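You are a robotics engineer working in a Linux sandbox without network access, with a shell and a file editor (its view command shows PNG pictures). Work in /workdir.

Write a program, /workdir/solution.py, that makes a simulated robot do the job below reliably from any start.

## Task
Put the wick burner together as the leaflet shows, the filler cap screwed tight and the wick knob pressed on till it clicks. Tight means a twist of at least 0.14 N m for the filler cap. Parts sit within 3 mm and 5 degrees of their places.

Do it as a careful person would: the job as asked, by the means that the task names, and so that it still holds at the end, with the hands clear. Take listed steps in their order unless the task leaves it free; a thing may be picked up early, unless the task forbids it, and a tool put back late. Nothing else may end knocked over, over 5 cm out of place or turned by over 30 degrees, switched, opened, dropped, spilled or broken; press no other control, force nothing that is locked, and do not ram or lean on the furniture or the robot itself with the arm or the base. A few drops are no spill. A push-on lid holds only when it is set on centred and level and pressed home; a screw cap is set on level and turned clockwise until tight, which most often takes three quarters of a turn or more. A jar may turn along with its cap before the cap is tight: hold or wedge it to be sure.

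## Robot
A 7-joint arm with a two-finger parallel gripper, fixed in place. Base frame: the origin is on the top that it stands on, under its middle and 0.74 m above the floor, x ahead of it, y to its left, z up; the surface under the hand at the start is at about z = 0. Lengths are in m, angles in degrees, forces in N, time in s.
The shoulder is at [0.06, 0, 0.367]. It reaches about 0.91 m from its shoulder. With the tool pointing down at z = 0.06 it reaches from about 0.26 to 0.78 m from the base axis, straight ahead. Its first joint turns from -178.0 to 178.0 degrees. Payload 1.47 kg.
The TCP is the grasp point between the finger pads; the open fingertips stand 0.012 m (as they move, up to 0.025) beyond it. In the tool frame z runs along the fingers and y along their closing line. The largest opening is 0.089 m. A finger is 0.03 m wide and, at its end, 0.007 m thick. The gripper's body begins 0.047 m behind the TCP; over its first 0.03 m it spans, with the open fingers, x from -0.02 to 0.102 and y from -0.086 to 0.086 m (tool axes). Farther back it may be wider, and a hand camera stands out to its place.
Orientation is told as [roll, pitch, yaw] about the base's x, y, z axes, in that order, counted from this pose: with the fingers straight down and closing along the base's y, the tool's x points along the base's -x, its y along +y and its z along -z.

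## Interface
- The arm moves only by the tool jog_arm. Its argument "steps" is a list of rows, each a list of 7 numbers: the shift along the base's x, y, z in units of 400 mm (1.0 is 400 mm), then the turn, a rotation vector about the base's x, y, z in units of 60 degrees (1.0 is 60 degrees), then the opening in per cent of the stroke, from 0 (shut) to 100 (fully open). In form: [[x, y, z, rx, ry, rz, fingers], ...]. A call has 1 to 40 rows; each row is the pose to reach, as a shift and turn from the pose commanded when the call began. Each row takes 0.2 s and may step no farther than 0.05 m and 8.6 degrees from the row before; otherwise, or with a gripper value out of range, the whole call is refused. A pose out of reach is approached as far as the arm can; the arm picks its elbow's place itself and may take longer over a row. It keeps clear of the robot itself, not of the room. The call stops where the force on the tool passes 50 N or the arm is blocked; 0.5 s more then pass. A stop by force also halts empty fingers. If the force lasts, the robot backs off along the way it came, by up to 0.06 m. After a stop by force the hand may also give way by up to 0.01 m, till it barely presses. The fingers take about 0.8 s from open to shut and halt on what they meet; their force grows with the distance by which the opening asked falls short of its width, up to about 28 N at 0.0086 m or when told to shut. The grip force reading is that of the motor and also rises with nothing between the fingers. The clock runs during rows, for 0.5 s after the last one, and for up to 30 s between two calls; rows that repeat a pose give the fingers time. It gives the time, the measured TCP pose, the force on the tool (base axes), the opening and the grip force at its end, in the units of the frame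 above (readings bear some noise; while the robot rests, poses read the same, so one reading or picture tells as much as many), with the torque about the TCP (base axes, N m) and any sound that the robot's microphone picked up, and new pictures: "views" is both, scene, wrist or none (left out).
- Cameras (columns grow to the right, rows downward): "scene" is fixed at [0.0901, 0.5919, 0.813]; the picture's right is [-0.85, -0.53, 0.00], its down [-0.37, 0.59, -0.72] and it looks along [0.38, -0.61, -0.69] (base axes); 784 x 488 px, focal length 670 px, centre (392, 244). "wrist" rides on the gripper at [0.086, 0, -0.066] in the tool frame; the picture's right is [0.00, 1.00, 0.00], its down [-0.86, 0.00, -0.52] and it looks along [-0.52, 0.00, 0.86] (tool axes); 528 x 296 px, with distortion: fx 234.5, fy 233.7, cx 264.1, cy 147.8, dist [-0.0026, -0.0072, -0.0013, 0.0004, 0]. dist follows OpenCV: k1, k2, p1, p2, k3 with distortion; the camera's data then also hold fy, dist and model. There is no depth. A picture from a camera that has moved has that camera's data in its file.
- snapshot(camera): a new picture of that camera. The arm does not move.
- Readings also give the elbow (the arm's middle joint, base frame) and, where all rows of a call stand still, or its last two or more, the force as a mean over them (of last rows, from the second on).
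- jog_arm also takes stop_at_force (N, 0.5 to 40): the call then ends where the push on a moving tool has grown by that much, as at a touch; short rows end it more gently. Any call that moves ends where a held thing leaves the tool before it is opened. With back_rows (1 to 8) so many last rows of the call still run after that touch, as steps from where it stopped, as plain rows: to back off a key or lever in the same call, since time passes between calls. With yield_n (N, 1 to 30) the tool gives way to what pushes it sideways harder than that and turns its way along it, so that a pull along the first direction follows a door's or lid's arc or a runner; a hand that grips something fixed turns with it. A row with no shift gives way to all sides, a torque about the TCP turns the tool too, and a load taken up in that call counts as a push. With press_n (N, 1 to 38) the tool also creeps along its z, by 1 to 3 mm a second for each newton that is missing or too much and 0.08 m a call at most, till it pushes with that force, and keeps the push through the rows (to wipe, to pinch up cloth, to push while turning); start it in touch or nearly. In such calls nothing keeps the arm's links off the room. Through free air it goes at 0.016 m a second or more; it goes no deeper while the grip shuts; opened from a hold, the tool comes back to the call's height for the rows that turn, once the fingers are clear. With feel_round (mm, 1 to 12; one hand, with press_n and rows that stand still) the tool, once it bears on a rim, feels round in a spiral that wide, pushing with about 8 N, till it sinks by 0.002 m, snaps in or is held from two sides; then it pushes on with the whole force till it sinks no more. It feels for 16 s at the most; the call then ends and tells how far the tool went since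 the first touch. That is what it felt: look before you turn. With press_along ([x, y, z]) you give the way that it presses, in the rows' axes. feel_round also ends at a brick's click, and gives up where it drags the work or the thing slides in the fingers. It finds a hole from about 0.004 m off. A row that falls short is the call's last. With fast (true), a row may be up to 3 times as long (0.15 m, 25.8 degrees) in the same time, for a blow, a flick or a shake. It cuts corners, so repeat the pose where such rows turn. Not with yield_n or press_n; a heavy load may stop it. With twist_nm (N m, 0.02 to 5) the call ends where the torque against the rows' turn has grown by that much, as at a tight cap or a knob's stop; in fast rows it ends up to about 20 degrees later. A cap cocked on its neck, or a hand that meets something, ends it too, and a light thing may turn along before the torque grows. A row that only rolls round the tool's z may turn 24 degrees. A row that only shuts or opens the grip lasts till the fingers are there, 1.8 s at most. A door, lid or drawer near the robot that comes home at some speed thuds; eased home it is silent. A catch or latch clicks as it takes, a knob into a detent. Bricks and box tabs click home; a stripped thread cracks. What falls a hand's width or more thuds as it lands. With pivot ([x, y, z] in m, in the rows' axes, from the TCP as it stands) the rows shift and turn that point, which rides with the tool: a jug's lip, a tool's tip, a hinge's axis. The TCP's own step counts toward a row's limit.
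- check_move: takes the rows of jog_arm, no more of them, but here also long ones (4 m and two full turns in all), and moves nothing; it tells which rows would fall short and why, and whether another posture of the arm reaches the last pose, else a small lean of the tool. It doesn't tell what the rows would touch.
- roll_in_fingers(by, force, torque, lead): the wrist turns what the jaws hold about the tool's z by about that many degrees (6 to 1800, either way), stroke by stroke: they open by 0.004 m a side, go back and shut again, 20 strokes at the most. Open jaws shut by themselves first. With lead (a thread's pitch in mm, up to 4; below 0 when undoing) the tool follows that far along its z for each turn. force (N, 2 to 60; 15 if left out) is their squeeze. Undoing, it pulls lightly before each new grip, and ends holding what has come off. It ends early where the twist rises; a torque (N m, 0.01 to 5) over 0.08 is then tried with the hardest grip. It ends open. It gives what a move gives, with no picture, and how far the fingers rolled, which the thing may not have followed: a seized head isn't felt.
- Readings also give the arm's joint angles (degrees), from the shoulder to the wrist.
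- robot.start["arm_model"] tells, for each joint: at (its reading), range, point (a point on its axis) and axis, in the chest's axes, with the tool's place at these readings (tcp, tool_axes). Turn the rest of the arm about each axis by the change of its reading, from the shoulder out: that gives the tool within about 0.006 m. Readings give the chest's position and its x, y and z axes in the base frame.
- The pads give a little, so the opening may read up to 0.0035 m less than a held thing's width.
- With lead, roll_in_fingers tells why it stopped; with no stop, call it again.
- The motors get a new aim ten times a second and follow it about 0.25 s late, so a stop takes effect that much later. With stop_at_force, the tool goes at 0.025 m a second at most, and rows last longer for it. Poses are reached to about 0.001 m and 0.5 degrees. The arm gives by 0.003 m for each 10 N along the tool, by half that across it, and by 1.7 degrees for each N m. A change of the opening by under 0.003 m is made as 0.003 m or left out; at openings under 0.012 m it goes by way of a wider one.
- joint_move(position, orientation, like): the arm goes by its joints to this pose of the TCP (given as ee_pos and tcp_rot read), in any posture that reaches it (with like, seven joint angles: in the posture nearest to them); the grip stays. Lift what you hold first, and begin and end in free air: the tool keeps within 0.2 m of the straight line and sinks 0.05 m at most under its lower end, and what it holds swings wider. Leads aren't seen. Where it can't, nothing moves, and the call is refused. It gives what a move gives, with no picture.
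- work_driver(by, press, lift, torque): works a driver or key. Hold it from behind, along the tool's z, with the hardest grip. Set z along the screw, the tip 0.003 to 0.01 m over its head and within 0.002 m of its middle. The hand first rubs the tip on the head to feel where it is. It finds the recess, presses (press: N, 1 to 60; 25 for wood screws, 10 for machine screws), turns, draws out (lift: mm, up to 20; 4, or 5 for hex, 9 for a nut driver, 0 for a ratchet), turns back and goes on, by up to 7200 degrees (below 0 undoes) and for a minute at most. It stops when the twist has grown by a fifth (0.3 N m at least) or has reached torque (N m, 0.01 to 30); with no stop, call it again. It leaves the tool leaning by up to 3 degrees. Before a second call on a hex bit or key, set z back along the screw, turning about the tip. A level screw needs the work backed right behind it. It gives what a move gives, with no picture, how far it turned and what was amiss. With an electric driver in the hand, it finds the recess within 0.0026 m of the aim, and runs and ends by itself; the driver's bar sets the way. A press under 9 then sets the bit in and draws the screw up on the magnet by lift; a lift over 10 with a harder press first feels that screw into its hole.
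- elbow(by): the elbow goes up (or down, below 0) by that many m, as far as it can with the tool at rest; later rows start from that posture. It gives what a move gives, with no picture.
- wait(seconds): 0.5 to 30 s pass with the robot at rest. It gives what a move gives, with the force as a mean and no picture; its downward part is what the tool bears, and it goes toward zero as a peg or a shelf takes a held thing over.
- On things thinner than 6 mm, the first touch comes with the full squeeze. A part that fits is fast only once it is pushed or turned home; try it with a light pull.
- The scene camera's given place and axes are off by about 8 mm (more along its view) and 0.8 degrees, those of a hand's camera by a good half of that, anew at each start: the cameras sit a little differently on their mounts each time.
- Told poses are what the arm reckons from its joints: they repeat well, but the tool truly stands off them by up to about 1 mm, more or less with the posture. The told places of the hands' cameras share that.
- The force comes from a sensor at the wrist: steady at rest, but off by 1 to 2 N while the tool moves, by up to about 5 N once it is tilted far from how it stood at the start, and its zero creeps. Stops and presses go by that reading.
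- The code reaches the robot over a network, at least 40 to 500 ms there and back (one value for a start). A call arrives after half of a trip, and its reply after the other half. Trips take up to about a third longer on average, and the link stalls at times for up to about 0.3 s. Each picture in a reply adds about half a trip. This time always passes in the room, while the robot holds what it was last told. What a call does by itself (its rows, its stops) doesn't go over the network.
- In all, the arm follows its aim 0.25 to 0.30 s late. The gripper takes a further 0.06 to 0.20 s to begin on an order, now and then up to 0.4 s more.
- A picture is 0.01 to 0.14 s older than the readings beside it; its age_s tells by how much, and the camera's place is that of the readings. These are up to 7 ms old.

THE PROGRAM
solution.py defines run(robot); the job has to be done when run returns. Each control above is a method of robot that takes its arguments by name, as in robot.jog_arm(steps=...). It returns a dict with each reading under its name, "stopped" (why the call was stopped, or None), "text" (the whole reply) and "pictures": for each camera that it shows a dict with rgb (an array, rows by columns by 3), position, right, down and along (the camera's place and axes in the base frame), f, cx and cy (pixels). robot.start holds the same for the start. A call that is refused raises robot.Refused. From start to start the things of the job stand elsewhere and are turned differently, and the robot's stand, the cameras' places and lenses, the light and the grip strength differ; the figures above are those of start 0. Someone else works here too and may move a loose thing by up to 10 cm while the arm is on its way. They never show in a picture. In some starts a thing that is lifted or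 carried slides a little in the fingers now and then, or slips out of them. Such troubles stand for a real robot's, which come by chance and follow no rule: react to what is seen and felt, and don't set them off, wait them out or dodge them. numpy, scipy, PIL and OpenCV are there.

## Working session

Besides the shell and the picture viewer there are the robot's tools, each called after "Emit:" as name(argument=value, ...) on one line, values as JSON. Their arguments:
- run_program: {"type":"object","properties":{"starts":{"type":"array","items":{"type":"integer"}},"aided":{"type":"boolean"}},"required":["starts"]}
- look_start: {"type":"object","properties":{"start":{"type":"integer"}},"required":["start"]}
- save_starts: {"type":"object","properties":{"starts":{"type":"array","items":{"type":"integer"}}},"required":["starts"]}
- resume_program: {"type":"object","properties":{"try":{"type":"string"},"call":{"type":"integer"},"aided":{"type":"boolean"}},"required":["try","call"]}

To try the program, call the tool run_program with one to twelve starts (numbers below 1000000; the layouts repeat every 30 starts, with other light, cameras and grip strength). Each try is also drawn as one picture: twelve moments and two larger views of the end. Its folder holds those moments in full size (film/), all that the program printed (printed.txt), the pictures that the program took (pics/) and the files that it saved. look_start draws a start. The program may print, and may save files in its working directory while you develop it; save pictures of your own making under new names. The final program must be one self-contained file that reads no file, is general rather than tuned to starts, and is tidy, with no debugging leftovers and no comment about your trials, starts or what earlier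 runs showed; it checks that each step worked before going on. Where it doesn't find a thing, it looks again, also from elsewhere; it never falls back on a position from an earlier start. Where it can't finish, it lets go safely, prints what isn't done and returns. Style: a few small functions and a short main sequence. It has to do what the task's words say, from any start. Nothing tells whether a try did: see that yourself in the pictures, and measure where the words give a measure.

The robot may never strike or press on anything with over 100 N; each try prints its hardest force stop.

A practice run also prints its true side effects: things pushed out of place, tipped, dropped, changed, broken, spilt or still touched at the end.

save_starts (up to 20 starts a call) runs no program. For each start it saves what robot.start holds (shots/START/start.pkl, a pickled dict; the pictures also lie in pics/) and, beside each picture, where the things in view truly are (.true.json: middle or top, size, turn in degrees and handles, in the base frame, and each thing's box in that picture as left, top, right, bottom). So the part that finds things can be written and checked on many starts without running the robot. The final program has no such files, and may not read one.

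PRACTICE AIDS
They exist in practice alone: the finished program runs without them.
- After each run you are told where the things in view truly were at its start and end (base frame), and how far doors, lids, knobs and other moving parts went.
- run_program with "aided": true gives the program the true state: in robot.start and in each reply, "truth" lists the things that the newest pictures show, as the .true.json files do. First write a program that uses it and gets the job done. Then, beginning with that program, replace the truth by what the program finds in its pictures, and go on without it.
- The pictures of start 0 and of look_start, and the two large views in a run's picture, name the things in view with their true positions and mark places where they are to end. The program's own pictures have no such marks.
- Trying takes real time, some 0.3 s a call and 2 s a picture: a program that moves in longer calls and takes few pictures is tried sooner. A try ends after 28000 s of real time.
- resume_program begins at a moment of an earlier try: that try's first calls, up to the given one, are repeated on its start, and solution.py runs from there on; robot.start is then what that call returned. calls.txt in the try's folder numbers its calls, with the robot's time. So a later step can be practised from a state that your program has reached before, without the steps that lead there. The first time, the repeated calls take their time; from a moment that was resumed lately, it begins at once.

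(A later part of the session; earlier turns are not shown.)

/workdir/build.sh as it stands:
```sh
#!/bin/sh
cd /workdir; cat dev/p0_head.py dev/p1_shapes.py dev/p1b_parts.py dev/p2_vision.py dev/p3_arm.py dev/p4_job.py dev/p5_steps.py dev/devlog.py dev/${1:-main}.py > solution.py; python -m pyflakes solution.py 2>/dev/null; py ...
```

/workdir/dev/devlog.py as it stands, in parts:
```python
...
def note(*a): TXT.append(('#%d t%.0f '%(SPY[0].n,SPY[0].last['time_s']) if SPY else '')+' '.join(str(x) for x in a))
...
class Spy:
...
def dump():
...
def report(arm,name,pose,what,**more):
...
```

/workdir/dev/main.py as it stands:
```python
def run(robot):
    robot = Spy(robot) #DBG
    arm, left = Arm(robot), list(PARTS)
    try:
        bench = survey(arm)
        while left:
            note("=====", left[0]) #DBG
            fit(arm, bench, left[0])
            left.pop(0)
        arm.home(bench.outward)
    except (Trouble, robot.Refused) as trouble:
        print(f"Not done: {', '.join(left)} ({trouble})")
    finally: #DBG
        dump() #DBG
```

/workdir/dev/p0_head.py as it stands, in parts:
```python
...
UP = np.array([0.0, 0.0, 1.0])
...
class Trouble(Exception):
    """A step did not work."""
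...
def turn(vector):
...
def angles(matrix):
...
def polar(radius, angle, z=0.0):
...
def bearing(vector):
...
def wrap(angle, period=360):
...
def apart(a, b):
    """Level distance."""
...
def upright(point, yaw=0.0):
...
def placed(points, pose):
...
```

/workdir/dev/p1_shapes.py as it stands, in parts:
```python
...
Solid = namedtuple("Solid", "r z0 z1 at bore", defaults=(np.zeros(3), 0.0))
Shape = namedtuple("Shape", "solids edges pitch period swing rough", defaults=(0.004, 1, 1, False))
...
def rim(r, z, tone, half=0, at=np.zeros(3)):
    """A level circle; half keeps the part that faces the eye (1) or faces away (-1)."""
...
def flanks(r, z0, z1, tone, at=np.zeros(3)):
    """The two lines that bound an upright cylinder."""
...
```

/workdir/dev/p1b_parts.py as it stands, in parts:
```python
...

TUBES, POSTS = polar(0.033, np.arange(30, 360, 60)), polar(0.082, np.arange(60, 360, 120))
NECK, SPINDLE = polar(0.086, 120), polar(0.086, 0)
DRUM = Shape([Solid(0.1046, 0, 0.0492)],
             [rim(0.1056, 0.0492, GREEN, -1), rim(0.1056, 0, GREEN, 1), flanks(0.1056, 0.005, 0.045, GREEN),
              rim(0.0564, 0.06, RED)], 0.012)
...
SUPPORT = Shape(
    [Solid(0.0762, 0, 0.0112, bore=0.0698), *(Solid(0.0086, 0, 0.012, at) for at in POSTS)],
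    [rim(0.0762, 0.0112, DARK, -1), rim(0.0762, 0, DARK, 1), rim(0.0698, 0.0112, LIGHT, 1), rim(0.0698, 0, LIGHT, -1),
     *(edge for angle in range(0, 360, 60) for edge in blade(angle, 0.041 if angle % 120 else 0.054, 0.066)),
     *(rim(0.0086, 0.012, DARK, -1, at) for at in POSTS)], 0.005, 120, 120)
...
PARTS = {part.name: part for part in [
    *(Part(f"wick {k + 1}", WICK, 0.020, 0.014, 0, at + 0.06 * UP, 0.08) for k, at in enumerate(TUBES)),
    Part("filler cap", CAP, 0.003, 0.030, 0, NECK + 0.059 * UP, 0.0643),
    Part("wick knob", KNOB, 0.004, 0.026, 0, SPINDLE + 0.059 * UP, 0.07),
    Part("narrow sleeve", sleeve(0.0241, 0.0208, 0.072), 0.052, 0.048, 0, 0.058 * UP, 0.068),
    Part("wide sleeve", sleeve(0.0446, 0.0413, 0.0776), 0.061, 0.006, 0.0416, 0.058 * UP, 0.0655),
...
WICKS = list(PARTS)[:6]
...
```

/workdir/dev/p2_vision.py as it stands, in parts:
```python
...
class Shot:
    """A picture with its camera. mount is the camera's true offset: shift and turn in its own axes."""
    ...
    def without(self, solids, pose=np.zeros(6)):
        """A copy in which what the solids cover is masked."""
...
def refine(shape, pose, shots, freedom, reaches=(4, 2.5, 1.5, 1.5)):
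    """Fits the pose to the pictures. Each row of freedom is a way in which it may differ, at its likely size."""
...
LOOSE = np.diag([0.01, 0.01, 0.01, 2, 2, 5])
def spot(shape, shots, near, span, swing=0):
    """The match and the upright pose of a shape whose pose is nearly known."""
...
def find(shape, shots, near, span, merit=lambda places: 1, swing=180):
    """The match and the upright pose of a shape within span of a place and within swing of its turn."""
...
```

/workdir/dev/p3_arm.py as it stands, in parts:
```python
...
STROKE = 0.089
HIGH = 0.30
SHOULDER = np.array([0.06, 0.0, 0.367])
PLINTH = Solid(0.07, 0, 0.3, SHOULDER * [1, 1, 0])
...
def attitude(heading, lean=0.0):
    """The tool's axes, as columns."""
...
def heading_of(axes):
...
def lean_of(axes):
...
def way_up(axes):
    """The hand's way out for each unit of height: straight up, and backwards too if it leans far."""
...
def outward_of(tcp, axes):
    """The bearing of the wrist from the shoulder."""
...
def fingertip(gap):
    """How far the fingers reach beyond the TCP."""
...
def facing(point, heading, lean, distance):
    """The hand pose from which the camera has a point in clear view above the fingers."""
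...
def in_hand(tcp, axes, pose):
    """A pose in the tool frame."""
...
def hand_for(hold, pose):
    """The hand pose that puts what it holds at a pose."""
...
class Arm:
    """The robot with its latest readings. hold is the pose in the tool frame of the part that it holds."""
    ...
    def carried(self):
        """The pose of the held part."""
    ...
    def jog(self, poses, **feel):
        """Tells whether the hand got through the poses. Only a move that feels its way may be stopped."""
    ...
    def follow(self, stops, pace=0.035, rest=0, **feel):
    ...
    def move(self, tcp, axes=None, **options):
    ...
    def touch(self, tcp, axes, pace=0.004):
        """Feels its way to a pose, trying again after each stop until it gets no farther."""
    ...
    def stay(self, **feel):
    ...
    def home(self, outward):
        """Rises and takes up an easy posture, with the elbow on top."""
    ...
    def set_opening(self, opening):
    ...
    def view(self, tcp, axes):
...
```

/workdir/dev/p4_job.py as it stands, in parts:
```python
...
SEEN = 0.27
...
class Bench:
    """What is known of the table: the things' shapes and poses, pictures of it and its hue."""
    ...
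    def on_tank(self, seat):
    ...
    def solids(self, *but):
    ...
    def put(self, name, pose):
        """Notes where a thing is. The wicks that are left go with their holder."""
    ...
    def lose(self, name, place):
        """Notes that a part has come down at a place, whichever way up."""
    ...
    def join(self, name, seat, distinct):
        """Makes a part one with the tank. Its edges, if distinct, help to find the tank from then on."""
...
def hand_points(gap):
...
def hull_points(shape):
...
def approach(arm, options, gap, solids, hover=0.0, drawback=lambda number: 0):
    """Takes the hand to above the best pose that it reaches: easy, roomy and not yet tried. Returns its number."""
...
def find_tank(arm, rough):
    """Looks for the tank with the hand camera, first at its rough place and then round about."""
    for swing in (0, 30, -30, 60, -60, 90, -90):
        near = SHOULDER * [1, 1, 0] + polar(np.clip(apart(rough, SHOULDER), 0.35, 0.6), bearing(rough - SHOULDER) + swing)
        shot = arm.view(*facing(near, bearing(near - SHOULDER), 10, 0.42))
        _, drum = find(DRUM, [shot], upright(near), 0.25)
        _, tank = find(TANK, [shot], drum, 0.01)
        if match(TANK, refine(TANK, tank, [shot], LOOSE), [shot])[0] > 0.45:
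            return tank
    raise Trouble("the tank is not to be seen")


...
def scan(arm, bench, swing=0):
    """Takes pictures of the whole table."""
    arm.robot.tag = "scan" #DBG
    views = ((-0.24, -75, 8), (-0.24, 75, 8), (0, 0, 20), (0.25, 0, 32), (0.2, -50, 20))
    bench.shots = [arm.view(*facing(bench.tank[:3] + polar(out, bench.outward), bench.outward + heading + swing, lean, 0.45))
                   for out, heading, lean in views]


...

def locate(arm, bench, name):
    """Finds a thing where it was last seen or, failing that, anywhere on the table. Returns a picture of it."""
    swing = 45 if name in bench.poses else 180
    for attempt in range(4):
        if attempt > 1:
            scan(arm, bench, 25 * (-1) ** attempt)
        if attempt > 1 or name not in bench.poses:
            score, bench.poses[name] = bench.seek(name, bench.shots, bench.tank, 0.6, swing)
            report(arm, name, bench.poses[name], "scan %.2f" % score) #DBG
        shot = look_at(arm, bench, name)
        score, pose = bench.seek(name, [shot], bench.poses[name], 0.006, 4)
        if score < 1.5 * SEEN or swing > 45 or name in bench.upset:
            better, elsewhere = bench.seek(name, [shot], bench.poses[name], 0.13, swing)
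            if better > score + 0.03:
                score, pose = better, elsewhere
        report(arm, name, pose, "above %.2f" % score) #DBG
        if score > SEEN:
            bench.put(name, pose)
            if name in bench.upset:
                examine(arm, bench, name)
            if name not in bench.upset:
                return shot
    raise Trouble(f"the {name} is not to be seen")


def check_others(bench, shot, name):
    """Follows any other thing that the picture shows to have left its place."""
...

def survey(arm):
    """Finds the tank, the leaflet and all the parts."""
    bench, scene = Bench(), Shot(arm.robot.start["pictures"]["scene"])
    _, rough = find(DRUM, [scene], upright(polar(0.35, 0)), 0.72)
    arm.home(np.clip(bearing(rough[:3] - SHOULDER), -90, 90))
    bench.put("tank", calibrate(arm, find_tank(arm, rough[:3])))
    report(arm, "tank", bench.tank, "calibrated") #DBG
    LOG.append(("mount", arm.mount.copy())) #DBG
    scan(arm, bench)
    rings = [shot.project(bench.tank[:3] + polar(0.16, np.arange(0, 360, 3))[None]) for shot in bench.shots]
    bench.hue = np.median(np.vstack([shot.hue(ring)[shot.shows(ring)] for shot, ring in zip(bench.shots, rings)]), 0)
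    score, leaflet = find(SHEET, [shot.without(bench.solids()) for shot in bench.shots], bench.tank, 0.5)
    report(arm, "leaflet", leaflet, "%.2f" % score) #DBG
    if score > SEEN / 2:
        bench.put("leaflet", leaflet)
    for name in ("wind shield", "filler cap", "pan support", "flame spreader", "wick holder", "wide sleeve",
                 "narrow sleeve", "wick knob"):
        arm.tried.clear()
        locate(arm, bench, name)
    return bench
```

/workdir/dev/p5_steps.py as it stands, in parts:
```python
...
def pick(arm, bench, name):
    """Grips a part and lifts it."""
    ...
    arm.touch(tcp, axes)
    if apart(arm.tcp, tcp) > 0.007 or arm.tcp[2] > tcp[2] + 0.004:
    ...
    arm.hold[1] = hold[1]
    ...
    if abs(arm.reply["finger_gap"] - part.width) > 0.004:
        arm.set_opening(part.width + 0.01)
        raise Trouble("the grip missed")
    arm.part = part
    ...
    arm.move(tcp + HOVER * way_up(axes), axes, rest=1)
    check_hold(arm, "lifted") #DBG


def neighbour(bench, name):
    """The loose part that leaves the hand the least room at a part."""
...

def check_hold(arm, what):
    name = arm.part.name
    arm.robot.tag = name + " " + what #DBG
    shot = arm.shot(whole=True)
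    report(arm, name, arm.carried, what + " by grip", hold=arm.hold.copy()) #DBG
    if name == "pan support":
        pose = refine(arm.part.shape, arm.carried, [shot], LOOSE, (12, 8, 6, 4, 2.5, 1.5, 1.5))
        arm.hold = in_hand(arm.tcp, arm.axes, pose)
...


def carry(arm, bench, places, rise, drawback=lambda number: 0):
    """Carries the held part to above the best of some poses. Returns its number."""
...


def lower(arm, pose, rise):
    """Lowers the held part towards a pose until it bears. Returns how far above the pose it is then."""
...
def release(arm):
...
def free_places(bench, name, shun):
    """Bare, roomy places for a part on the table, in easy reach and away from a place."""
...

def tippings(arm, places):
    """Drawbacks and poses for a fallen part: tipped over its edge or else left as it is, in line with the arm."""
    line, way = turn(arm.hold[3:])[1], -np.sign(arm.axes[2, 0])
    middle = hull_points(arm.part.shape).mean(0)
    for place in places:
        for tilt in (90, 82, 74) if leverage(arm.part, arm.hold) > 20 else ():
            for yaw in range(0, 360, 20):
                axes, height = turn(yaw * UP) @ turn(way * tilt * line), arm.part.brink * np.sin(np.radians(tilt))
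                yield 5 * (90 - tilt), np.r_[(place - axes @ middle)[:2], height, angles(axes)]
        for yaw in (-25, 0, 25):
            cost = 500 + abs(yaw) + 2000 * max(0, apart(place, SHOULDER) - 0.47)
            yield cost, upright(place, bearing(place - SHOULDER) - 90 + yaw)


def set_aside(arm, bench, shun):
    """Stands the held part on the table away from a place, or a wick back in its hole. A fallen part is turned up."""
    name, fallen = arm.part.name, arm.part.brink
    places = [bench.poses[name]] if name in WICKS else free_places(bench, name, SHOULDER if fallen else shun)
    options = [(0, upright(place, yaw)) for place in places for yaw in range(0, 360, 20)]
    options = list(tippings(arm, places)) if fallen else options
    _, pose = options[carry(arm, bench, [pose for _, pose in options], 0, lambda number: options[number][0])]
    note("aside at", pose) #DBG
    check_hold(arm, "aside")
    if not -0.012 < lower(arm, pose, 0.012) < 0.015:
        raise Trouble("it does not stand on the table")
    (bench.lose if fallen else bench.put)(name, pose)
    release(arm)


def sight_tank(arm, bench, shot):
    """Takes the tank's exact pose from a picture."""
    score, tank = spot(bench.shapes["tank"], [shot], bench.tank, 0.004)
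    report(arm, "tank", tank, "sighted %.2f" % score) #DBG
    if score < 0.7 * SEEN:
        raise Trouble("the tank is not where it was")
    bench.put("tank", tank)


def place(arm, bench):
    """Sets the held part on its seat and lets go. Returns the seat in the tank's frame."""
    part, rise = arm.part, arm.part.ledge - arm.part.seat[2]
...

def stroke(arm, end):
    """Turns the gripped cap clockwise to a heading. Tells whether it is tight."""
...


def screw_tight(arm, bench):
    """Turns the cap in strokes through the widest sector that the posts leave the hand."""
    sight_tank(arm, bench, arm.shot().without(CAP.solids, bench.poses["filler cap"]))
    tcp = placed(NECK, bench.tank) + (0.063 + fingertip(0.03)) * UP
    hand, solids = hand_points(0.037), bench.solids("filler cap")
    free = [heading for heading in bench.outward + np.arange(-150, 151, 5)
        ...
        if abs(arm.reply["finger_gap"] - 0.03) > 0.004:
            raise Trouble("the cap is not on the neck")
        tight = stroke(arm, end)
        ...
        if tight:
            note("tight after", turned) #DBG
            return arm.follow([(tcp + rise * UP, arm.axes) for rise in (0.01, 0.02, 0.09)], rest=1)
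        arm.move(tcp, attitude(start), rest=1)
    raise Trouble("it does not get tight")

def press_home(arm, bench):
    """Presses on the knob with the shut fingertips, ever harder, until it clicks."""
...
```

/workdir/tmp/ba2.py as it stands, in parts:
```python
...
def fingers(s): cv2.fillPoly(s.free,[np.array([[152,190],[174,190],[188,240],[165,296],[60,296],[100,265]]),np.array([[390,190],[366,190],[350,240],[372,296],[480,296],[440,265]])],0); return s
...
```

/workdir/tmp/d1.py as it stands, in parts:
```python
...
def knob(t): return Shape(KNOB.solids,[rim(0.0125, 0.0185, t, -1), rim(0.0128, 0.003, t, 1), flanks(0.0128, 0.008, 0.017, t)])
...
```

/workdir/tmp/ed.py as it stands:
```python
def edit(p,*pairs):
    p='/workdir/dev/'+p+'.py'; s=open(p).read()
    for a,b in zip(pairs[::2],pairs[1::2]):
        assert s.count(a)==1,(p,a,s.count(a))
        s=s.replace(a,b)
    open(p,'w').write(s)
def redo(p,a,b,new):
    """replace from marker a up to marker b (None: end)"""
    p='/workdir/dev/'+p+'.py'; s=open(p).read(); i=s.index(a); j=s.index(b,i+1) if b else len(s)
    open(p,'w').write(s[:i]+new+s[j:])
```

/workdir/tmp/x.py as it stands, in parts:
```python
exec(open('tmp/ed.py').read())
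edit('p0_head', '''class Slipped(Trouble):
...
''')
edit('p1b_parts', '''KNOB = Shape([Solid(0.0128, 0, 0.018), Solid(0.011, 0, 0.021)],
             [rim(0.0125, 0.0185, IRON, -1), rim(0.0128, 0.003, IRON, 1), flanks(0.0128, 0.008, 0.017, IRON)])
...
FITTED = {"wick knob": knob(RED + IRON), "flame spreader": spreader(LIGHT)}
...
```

```bash
cd /workdir && cat >> tmp/x.py <<'E'
edit('p1b_parts', '''TUBES, POSTS =''','''def knob(tone):
    return Shape([Solid(0.0128, 0, 0.018), Solid(0.011, 0, 0.021)],
                 [rim(0.0125, 0.0185, tone, -1), rim(0.0128, 0.003, tone, 1), flanks(0.0128, 0.008, 0.017, tone)])


def spreader(tone):
    return Shape([Solid(0.0271, 0.0052, 0.0088), Solid(0.0105, 0.01, 0.024)],
                 [rim(0.0271, 0.0088, tone, -1), rim(0.0271, 0.0052, tone, 1)])


TUBES, POSTS =''')
edit('p5_steps','''        arm.set_opening(part.width + 0.01)
        raise Trouble("the grip missed")''','''        raise Trouble("the grip missed")''',
'''    check_hold(arm, "lifted") #DBG
''','''    check_hold(arm, "lifted") #DBG
''')
redo('p5_steps','def check_hold','def carry','')
redo('p5_steps','def tippings','def stroke','''def tippings(arm, places):
    """Drawbacks and poses for a fallen part: tipped past its balance or else left as it is, in line with the arm."""
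    part, line = arm.part, turn(arm.hold[3:])[1]
    middle = hull_points(part.shape).mean(0)
    least = np.degrees(np.arctan2(part.brink, middle[2])) + 18
    tilts = [tilt for tilt in range(-90, 91, 8)
             if abs(tilt) > least and not (part.hole and part.shape.rough and tilt * line[0] < 0)]
    for place in places:
        for yaw in range(0, 360, 20):
            for tilt in tilts:
                axes, height = turn(yaw * UP) @ turn(tilt * line), part.brink * np.sin(np.radians(abs(tilt)))
                yield 5 * (90 - abs(tilt)), np.r_[(place - axes @ middle)[:2], height, angles(axes)]
            askew = abs(wrap(yaw + 90 - bearing(place - SHOULDER)))
            yield 500 + askew + 2000 * max(0, apart(place, SHOULDER) - 0.47), upright(place, yaw)


def set_aside(arm, bench, shun):
    """Stands the held part on the table away from a place, or else where it came from. A fallen part is turned up."""
    name, down = arm.part.name, arm.part.brink
    places = [bench.poses[name]] if name in WICKS else free_places(bench, name, SHOULDER if down else shun)
    options = [(0, upright(place, yaw)) for place in places for yaw in range(0, 360, 20)]
    options = [*(tippings(arm, places) if down else options), (2000, bench.poses[name])]
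    _, pose = options[carry(arm, bench, [pose for _, pose in options], 0, lambda number: options[number][0])]
    note("aside at", pose) #DBG
    check_hold(arm, "aside") #DBG
    if not -0.012 < lower(arm, pose, 0.012) < 0.015:
        raise Trouble("it does not stand on the table")
    (bench.lose if down else bench.put)(name, pose)
    release(arm)


def fetch(arm, bench, name):
    """Gets a part freshly into a nearly upright hand, moving what is in the way."""
    for _ in range(6):
        if arm.part:
            set_aside(arm, bench, bench.poses[name])
        arm.home(bench.outward)
        try:
            pick(arm, bench, name)
            if name in WICKS or lean_of(arm.axes) < 17 and not arm.part.brink:
                return
        except Blocked:
            pick(arm, bench, neighbour(bench, name))
    raise Trouble("there is no good grip")


def sight_tank(arm, bench, shot):
    """Takes the tank's exact pose from a picture."""
    score, tank = spot(bench.shapes["tank"], [shot], bench.tank, 0.004)
    report(arm, "tank", tank, "sighted %.2f" % score) #DBG
    if score < 0.7 * SEEN:
        raise Trouble("the tank is not where it was")
    bench.put("tank", tank)


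def aim(arm, bench):
    """Looks at the tank from over a seat, and at the pan support in the hand, which may have swung in the fingers."""
    arm.robot.tag = arm.part.name + " hover" #DBG
    shot = arm.shot(whole=True)
    report(arm, arm.part.name, arm.carried, "hover by grip", hold=arm.hold.copy()) #DBG
    if arm.part.name == "pan support":
        pose = refine(SUPPORT, arm.carried, [shot], LOOSE, (12, 8, 6, 4, 2.5, 1.5, 1.5))
        arm.hold = in_hand(arm.tcp, arm.axes, pose)
        report(arm, arm.part.name, arm.carried, "hover by sight") #DBG
    sight_tank(arm, bench, shot.without(arm.part.shape.solids, arm.carried))


def place(arm, bench, name):
    """Fetches a part, sets it on its seat and lets go."""
    fetch(arm, bench, name)
    part, rise = arm.part, arm.part.ledge - arm.part.seat[2]
    locate(arm, bench, "tank")
    seats = [upright(part.seat, yaw) for yaw in range(0, 360, part.step)]
    seat = seats[carry(arm, bench, [bench.on_tank(seat) for seat in seats], rise + 0.01)]
    aim(arm, bench)
    pose, allowed = bench.on_tank(seat), min(rise - 0.0025, 0.012)
    tcp, axes = hand_for(arm.hold, pose)
    arm.move(tcp + max(rise + 0.02, 0.115 - seat[2]) * UP, axes, pace=0.015, rest=1)
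    check_hold(arm, "close") #DBG
    if allowed < lower(arm, pose, rise) < rise + 0.003:
        arm.stay(press_n=8, press_along=[0, 0, -1], feel_round=4)
        note("after feeling %.1f" % (1e3 * (arm.carried[2] - seat[2]))) #DBG
    if not -0.005 < arm.carried[2] - seat[2] < allowed:
        check_hold(arm, "seated") #DBG
        raise Trouble("it does not meet its seat")
    bench.put(name, pose)
    release(arm)
    arm.move(arm.tcp + 0.06 * UP, rest=1)
    arm.robot.tag = name + " placed" #DBG


''')
edit('p5_steps','def screw_tight(arm, bench):','def screw_tight(arm, bench, name):',
'CAP.solids, bench.poses["filler cap"]','CAP.solids, bench.poses[name]','hand_points(0.037), bench.solids("filler cap")','hand_points(0.037), bench.solids(name)',
'''            raise Trouble("the cap is not on the neck")''','''            raise Lost(name, tcp)''',
'''            note("tight after", turned) #DBG
''','''            note("tight after", turned) #DBG
            bench.parts[name] = PARTS[name]._replace(seat=PARTS[name].seat - THREAD * UP)
''')
edit('p1b_parts','NECK, SPINDLE = polar(0.086, 120), polar(0.086, 0)','NECK, SPINDLE, THREAD = polar(0.086, 120), polar(0.086, 0), 0.006')
redo('p5_steps','def press_home',None,'''def press_home(arm, bench, name):
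    """Presses on the knob with the shut fingertips, ever harder, until it clicks."""
    sight_tank(arm, bench, arm.shot())
    top = placed(SPINDLE, bench.tank) + (0.08 + fingertip(0)) * UP
    arm.set_opening(0)
    approach(arm, [(top, attitude(heading)) for heading in range(0, 360, 10)], 0, bench.solids(name), 0.03)
    axes = attitude(heading_of(arm.axes))
    arm.move(top + 0.012 * UP, axes, pace=0.015, rest=1)
    rest = arm.reply["force"][2]
    arm.touch(top - 0.005 * UP, axes, pace=0.001)
    note("knob top %.1f" % (1e3 * (arm.tcp[2] - top[2]))) #DBG
    if arm.tcp[2] < top[2] - 0.0045:
        raise Lost(name, top)
    for _ in range(20):
        if "snap" in arm.reply["text"] or arm.reply["force"][2] - rest > 47:
            break
        arm.jog([(arm.tcp - 0.0012 * UP, arm.axes)] * 2)
    clicked = "snap" in arm.reply["text"]
    note("pressed", clicked, arm.reply["force"], 1e3 * (arm.tcp[2] - top[2])) #DBG
    arm.follow([(top + rise * UP, axes) for rise in (0.005, 0.01, 0.08)], rest=1)
    if not clicked:
        raise Trouble("it does not click")


def inspect(arm, bench, name):
    """Checks that a part shows on its seat, if need be from higher up, and makes it one with the tank."""
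    arm.robot.tag = name + " done" #DBG
    shape, seat = bench.shapes[name], upright(bench.parts[name].seat)
    for look in (arm.shot, lambda: locate(arm, bench, "tank")):
        shot = look()
        sight_tank(arm, bench, shot.without(shape.solids, bench.on_tank(seat)))
        score, seen = spot(FITTED.get(name, shape), [shot], bench.on_tank(seat), 0.004)
        report(arm, name, seen, "done %.2f off %.1f" % (score, 1e3 * apart(seen, bench.on_tank(seat)))) #DBG
        if score > 2 * SEEN and name not in FITTED:
            return bench.join(name, upright((seen - bench.tank)[:3] @ turn(bench.tank[3:])), True)
        if score > SEEN / 2:
            return bench.join(name, seat, False)
    raise Lost(name, seen)


def back_off(arm):
    """Lets go of anything but a carried part and draws the hand back."""
    if not arm.part:
        arm.set_opening(arm.opening or min(arm.reply["finger_gap"] + 0.007, STROKE))
    if arm.tcp[2] < HIGH - 0.06:
        arm.move(arm.tcp + 0.06 * way_up(arm.axes), pace=0.008)


def fit(arm, bench, name):
    """Takes a part through its steps, backing off and trying again after any trouble."""
    steps, done = [place, *{"filler cap": [screw_tight], "wick knob": [press_home]}.get(name, []), inspect], 0
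    arm.tried.clear()
    for attempt in range(8):
        try:
            if attempt:
                back_off(arm)
            if done:
                locate(arm, bench, "tank")
            for step in steps[done:]:
                step(arm, bench, name)
                done += 1
            return
        except (Trouble, arm.robot.Refused) as trouble:
            print(f"{name}: {trouble}")
            note("TROUBLE", name, trouble) #DBG
            arm.robot.tag = name + " trouble"; arm.shot(); report(arm, name, bench.poses.get(name, np.zeros(6)), "trouble") #DBG
            if isinstance(trouble, Lost):
                bench.lose(trouble.name, trouble.place)
                done = 0
    raise Trouble(f"the {name} could not be fitted")


def withdraw(arm, bench):
    """Puts down anything that the hand still holds and takes the hand clear."""
    with suppress(Trouble, arm.robot.Refused):
        back_off(arm)
        if arm.part:
            set_aside(arm, bench, SHOULDER)
    with suppress(Trouble, arm.robot.Refused):
        if arm.part:
            arm.touch(arm.tcp - arm.tcp[2] * UP, arm.axes)
            release(arm)
        arm.home(outward_of(arm.tcp, arm.axes))


''')
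edit('p4_job','''def survey(arm):
    """Finds the tank, the leaflet and all the parts."""
    bench, scene = Bench(), Shot(arm.robot.start["pictures"]["scene"])
    _, rough = find(DRUM, [scene], upright(polar(0.35, 0)), 0.72)
''','''def survey(arm, bench):
    """Finds the tank, the leaflet and all the parts."""
    _, rough = find(DRUM, [Shot(arm.robot.start["pictures"]["scene"])], upright(polar(0.35, 0)), 0.72)
''','''        locate(arm, bench, name)
    return bench
''','''        with suppress(Trouble):
            locate(arm, bench, name)
''','''    raise Trouble(f"the {name} is not to be seen")


def check_others''','''    if swing > 45:
        del bench.poses[name]
    raise Trouble(f"the {name} is not to be seen")


def check_others''',
'''        near = SHOULDER * [1, 1, 0] + polar(np.clip(apart(rough, SHOULDER), 0.35, 0.6), bearing(rough - SHOULDER) + swing)
        shot = arm.view(*facing(near, bearing(near - SHOULDER), 10, 0.42))
''','''        heading = bearing(rough - SHOULDER) + swing
        near = PLINTH.at + polar(np.clip(apart(rough, SHOULDER), 0.35, 0.6), heading)
        shot = arm.view(*facing(near, heading, 10, 0.42))
''','''    views = ((-0.24, -75, 8), (-0.24, 75, 8), (0, 0, 20), (0.25, 0, 32), (0.2, -50, 20))
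    bench.shots = [arm.view(*facing(bench.tank[:3] + polar(out, bench.outward), bench.outward + heading + swing, lean, 0.45))
                   for out, heading, lean in views]
''','''    bench.shots = []
    for out, heading, lean in ((-0.24, -75, 8), (-0.24, 75, 8), (0, 0, 20), (0.25, 0, 32), (0.2, -50, 20)):
        point = bench.tank[:3] + polar(out, bench.outward)
        bench.shots.append(arm.view(*facing(point, bench.outward + heading + swing, lean, 0.45)))
''')
open('dev/main.py','w').write('''def run(robot):
    robot = Spy(robot) #DBG
    arm, bench, left = Arm(robot), Bench(), list(PARTS)
    try:
        survey(arm, bench)
        while left:
            note("=====", left[0]) #DBG
            fit(arm, bench, left[0])
            left.pop(0)
    except (Trouble, robot.Refused) as trouble:
        print(f"Not done: {', '.join(left)} ({trouble})")
    except Exception: dump(); raise #DBG
    withdraw(arm, bench)
    dump() #DBG
''')
open('dev/devlog.py','a').write('''def check_hold(arm, what):
    if not arm.robot.known: return
    arm.robot.tag = arm.part.name + " " + what
    arm.shot(); report(arm, arm.part.name, arm.carried, what + " by grip", hold=arm.hold.copy())


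''')
E
python tmp/x.py && cat > dev/e13.py <<'E'
def safely(arm, bench, name, job):
    for k in range(3):
        try:
            if k: back_off(arm)
            return job()
        except Trouble as t:
            note("TROUBLE", name, t); print(name, t)
            if isinstance(t, Lost): bench.lose(t.name, t.place)


def knock(arm, bench, name, twice):
    fetch(arm, bench, name); set_aside(arm, bench, SHOULDER); arm.home(bench.outward)
    bench.parts[name] = PARTS[name]._replace(brink=PARTS[name].shape.solids[0].r)
    pick(arm, bench, name); note("tip 1 from", arm.axes[:, 2]); set_aside(arm, bench, SHOULDER); note("top towards", bearing(turn(arm.carried[3:])[:, 2]))
    if twice:
        arm.home(bench.outward); locate(arm, bench, name)
        if bench.parts[name].shape.rough:
            bench.poses[name][5] += 180
            pick(arm, bench, name); set_aside(arm, bench, SHOULDER)


def run(robot):
    robot = Spy(robot)
    arm, bench = Arm(robot), Bench()
    try:
        survey(arm, bench)
        for name in ("filler cap", "wick knob"):
            note("===== knock", name); arm.tried.clear()
            safely(arm, bench, name, lambda: knock(arm, bench, name, True))
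            note("===== right", name); arm.tried.clear()
            safely(arm, bench, name, lambda: (fetch(arm, bench, name), set_aside(arm, bench, SHOULDER), locate(arm, bench, name)))
            if arm.part or robot.last["time_s"] > 1500: break
    finally:
        dump()
E
./build.sh && awk 'length>120 && !/#DBG/ {print FILENAME": "FNR}' dev/p*.py dev/main.py
```

```text
(no output)
```

```bash
cd /workdir && python - <<'E'
exec(open('tmp/ed.py').read())
edit('p5_steps','''    tilts = [tilt for tilt in range(-90, 91, 8)
             if abs(tilt) > least and not (part.hole and part.shape.rough and tilt * line[0] < 0)]
''','''    ways = [np.sign(line[0])] if part.hole and part.shape.rough else [1, -1]
    tilts = np.outer(ways, np.arange(90, least, -8)).ravel()
''')
E
./build.sh
```

```text
(no output)
```

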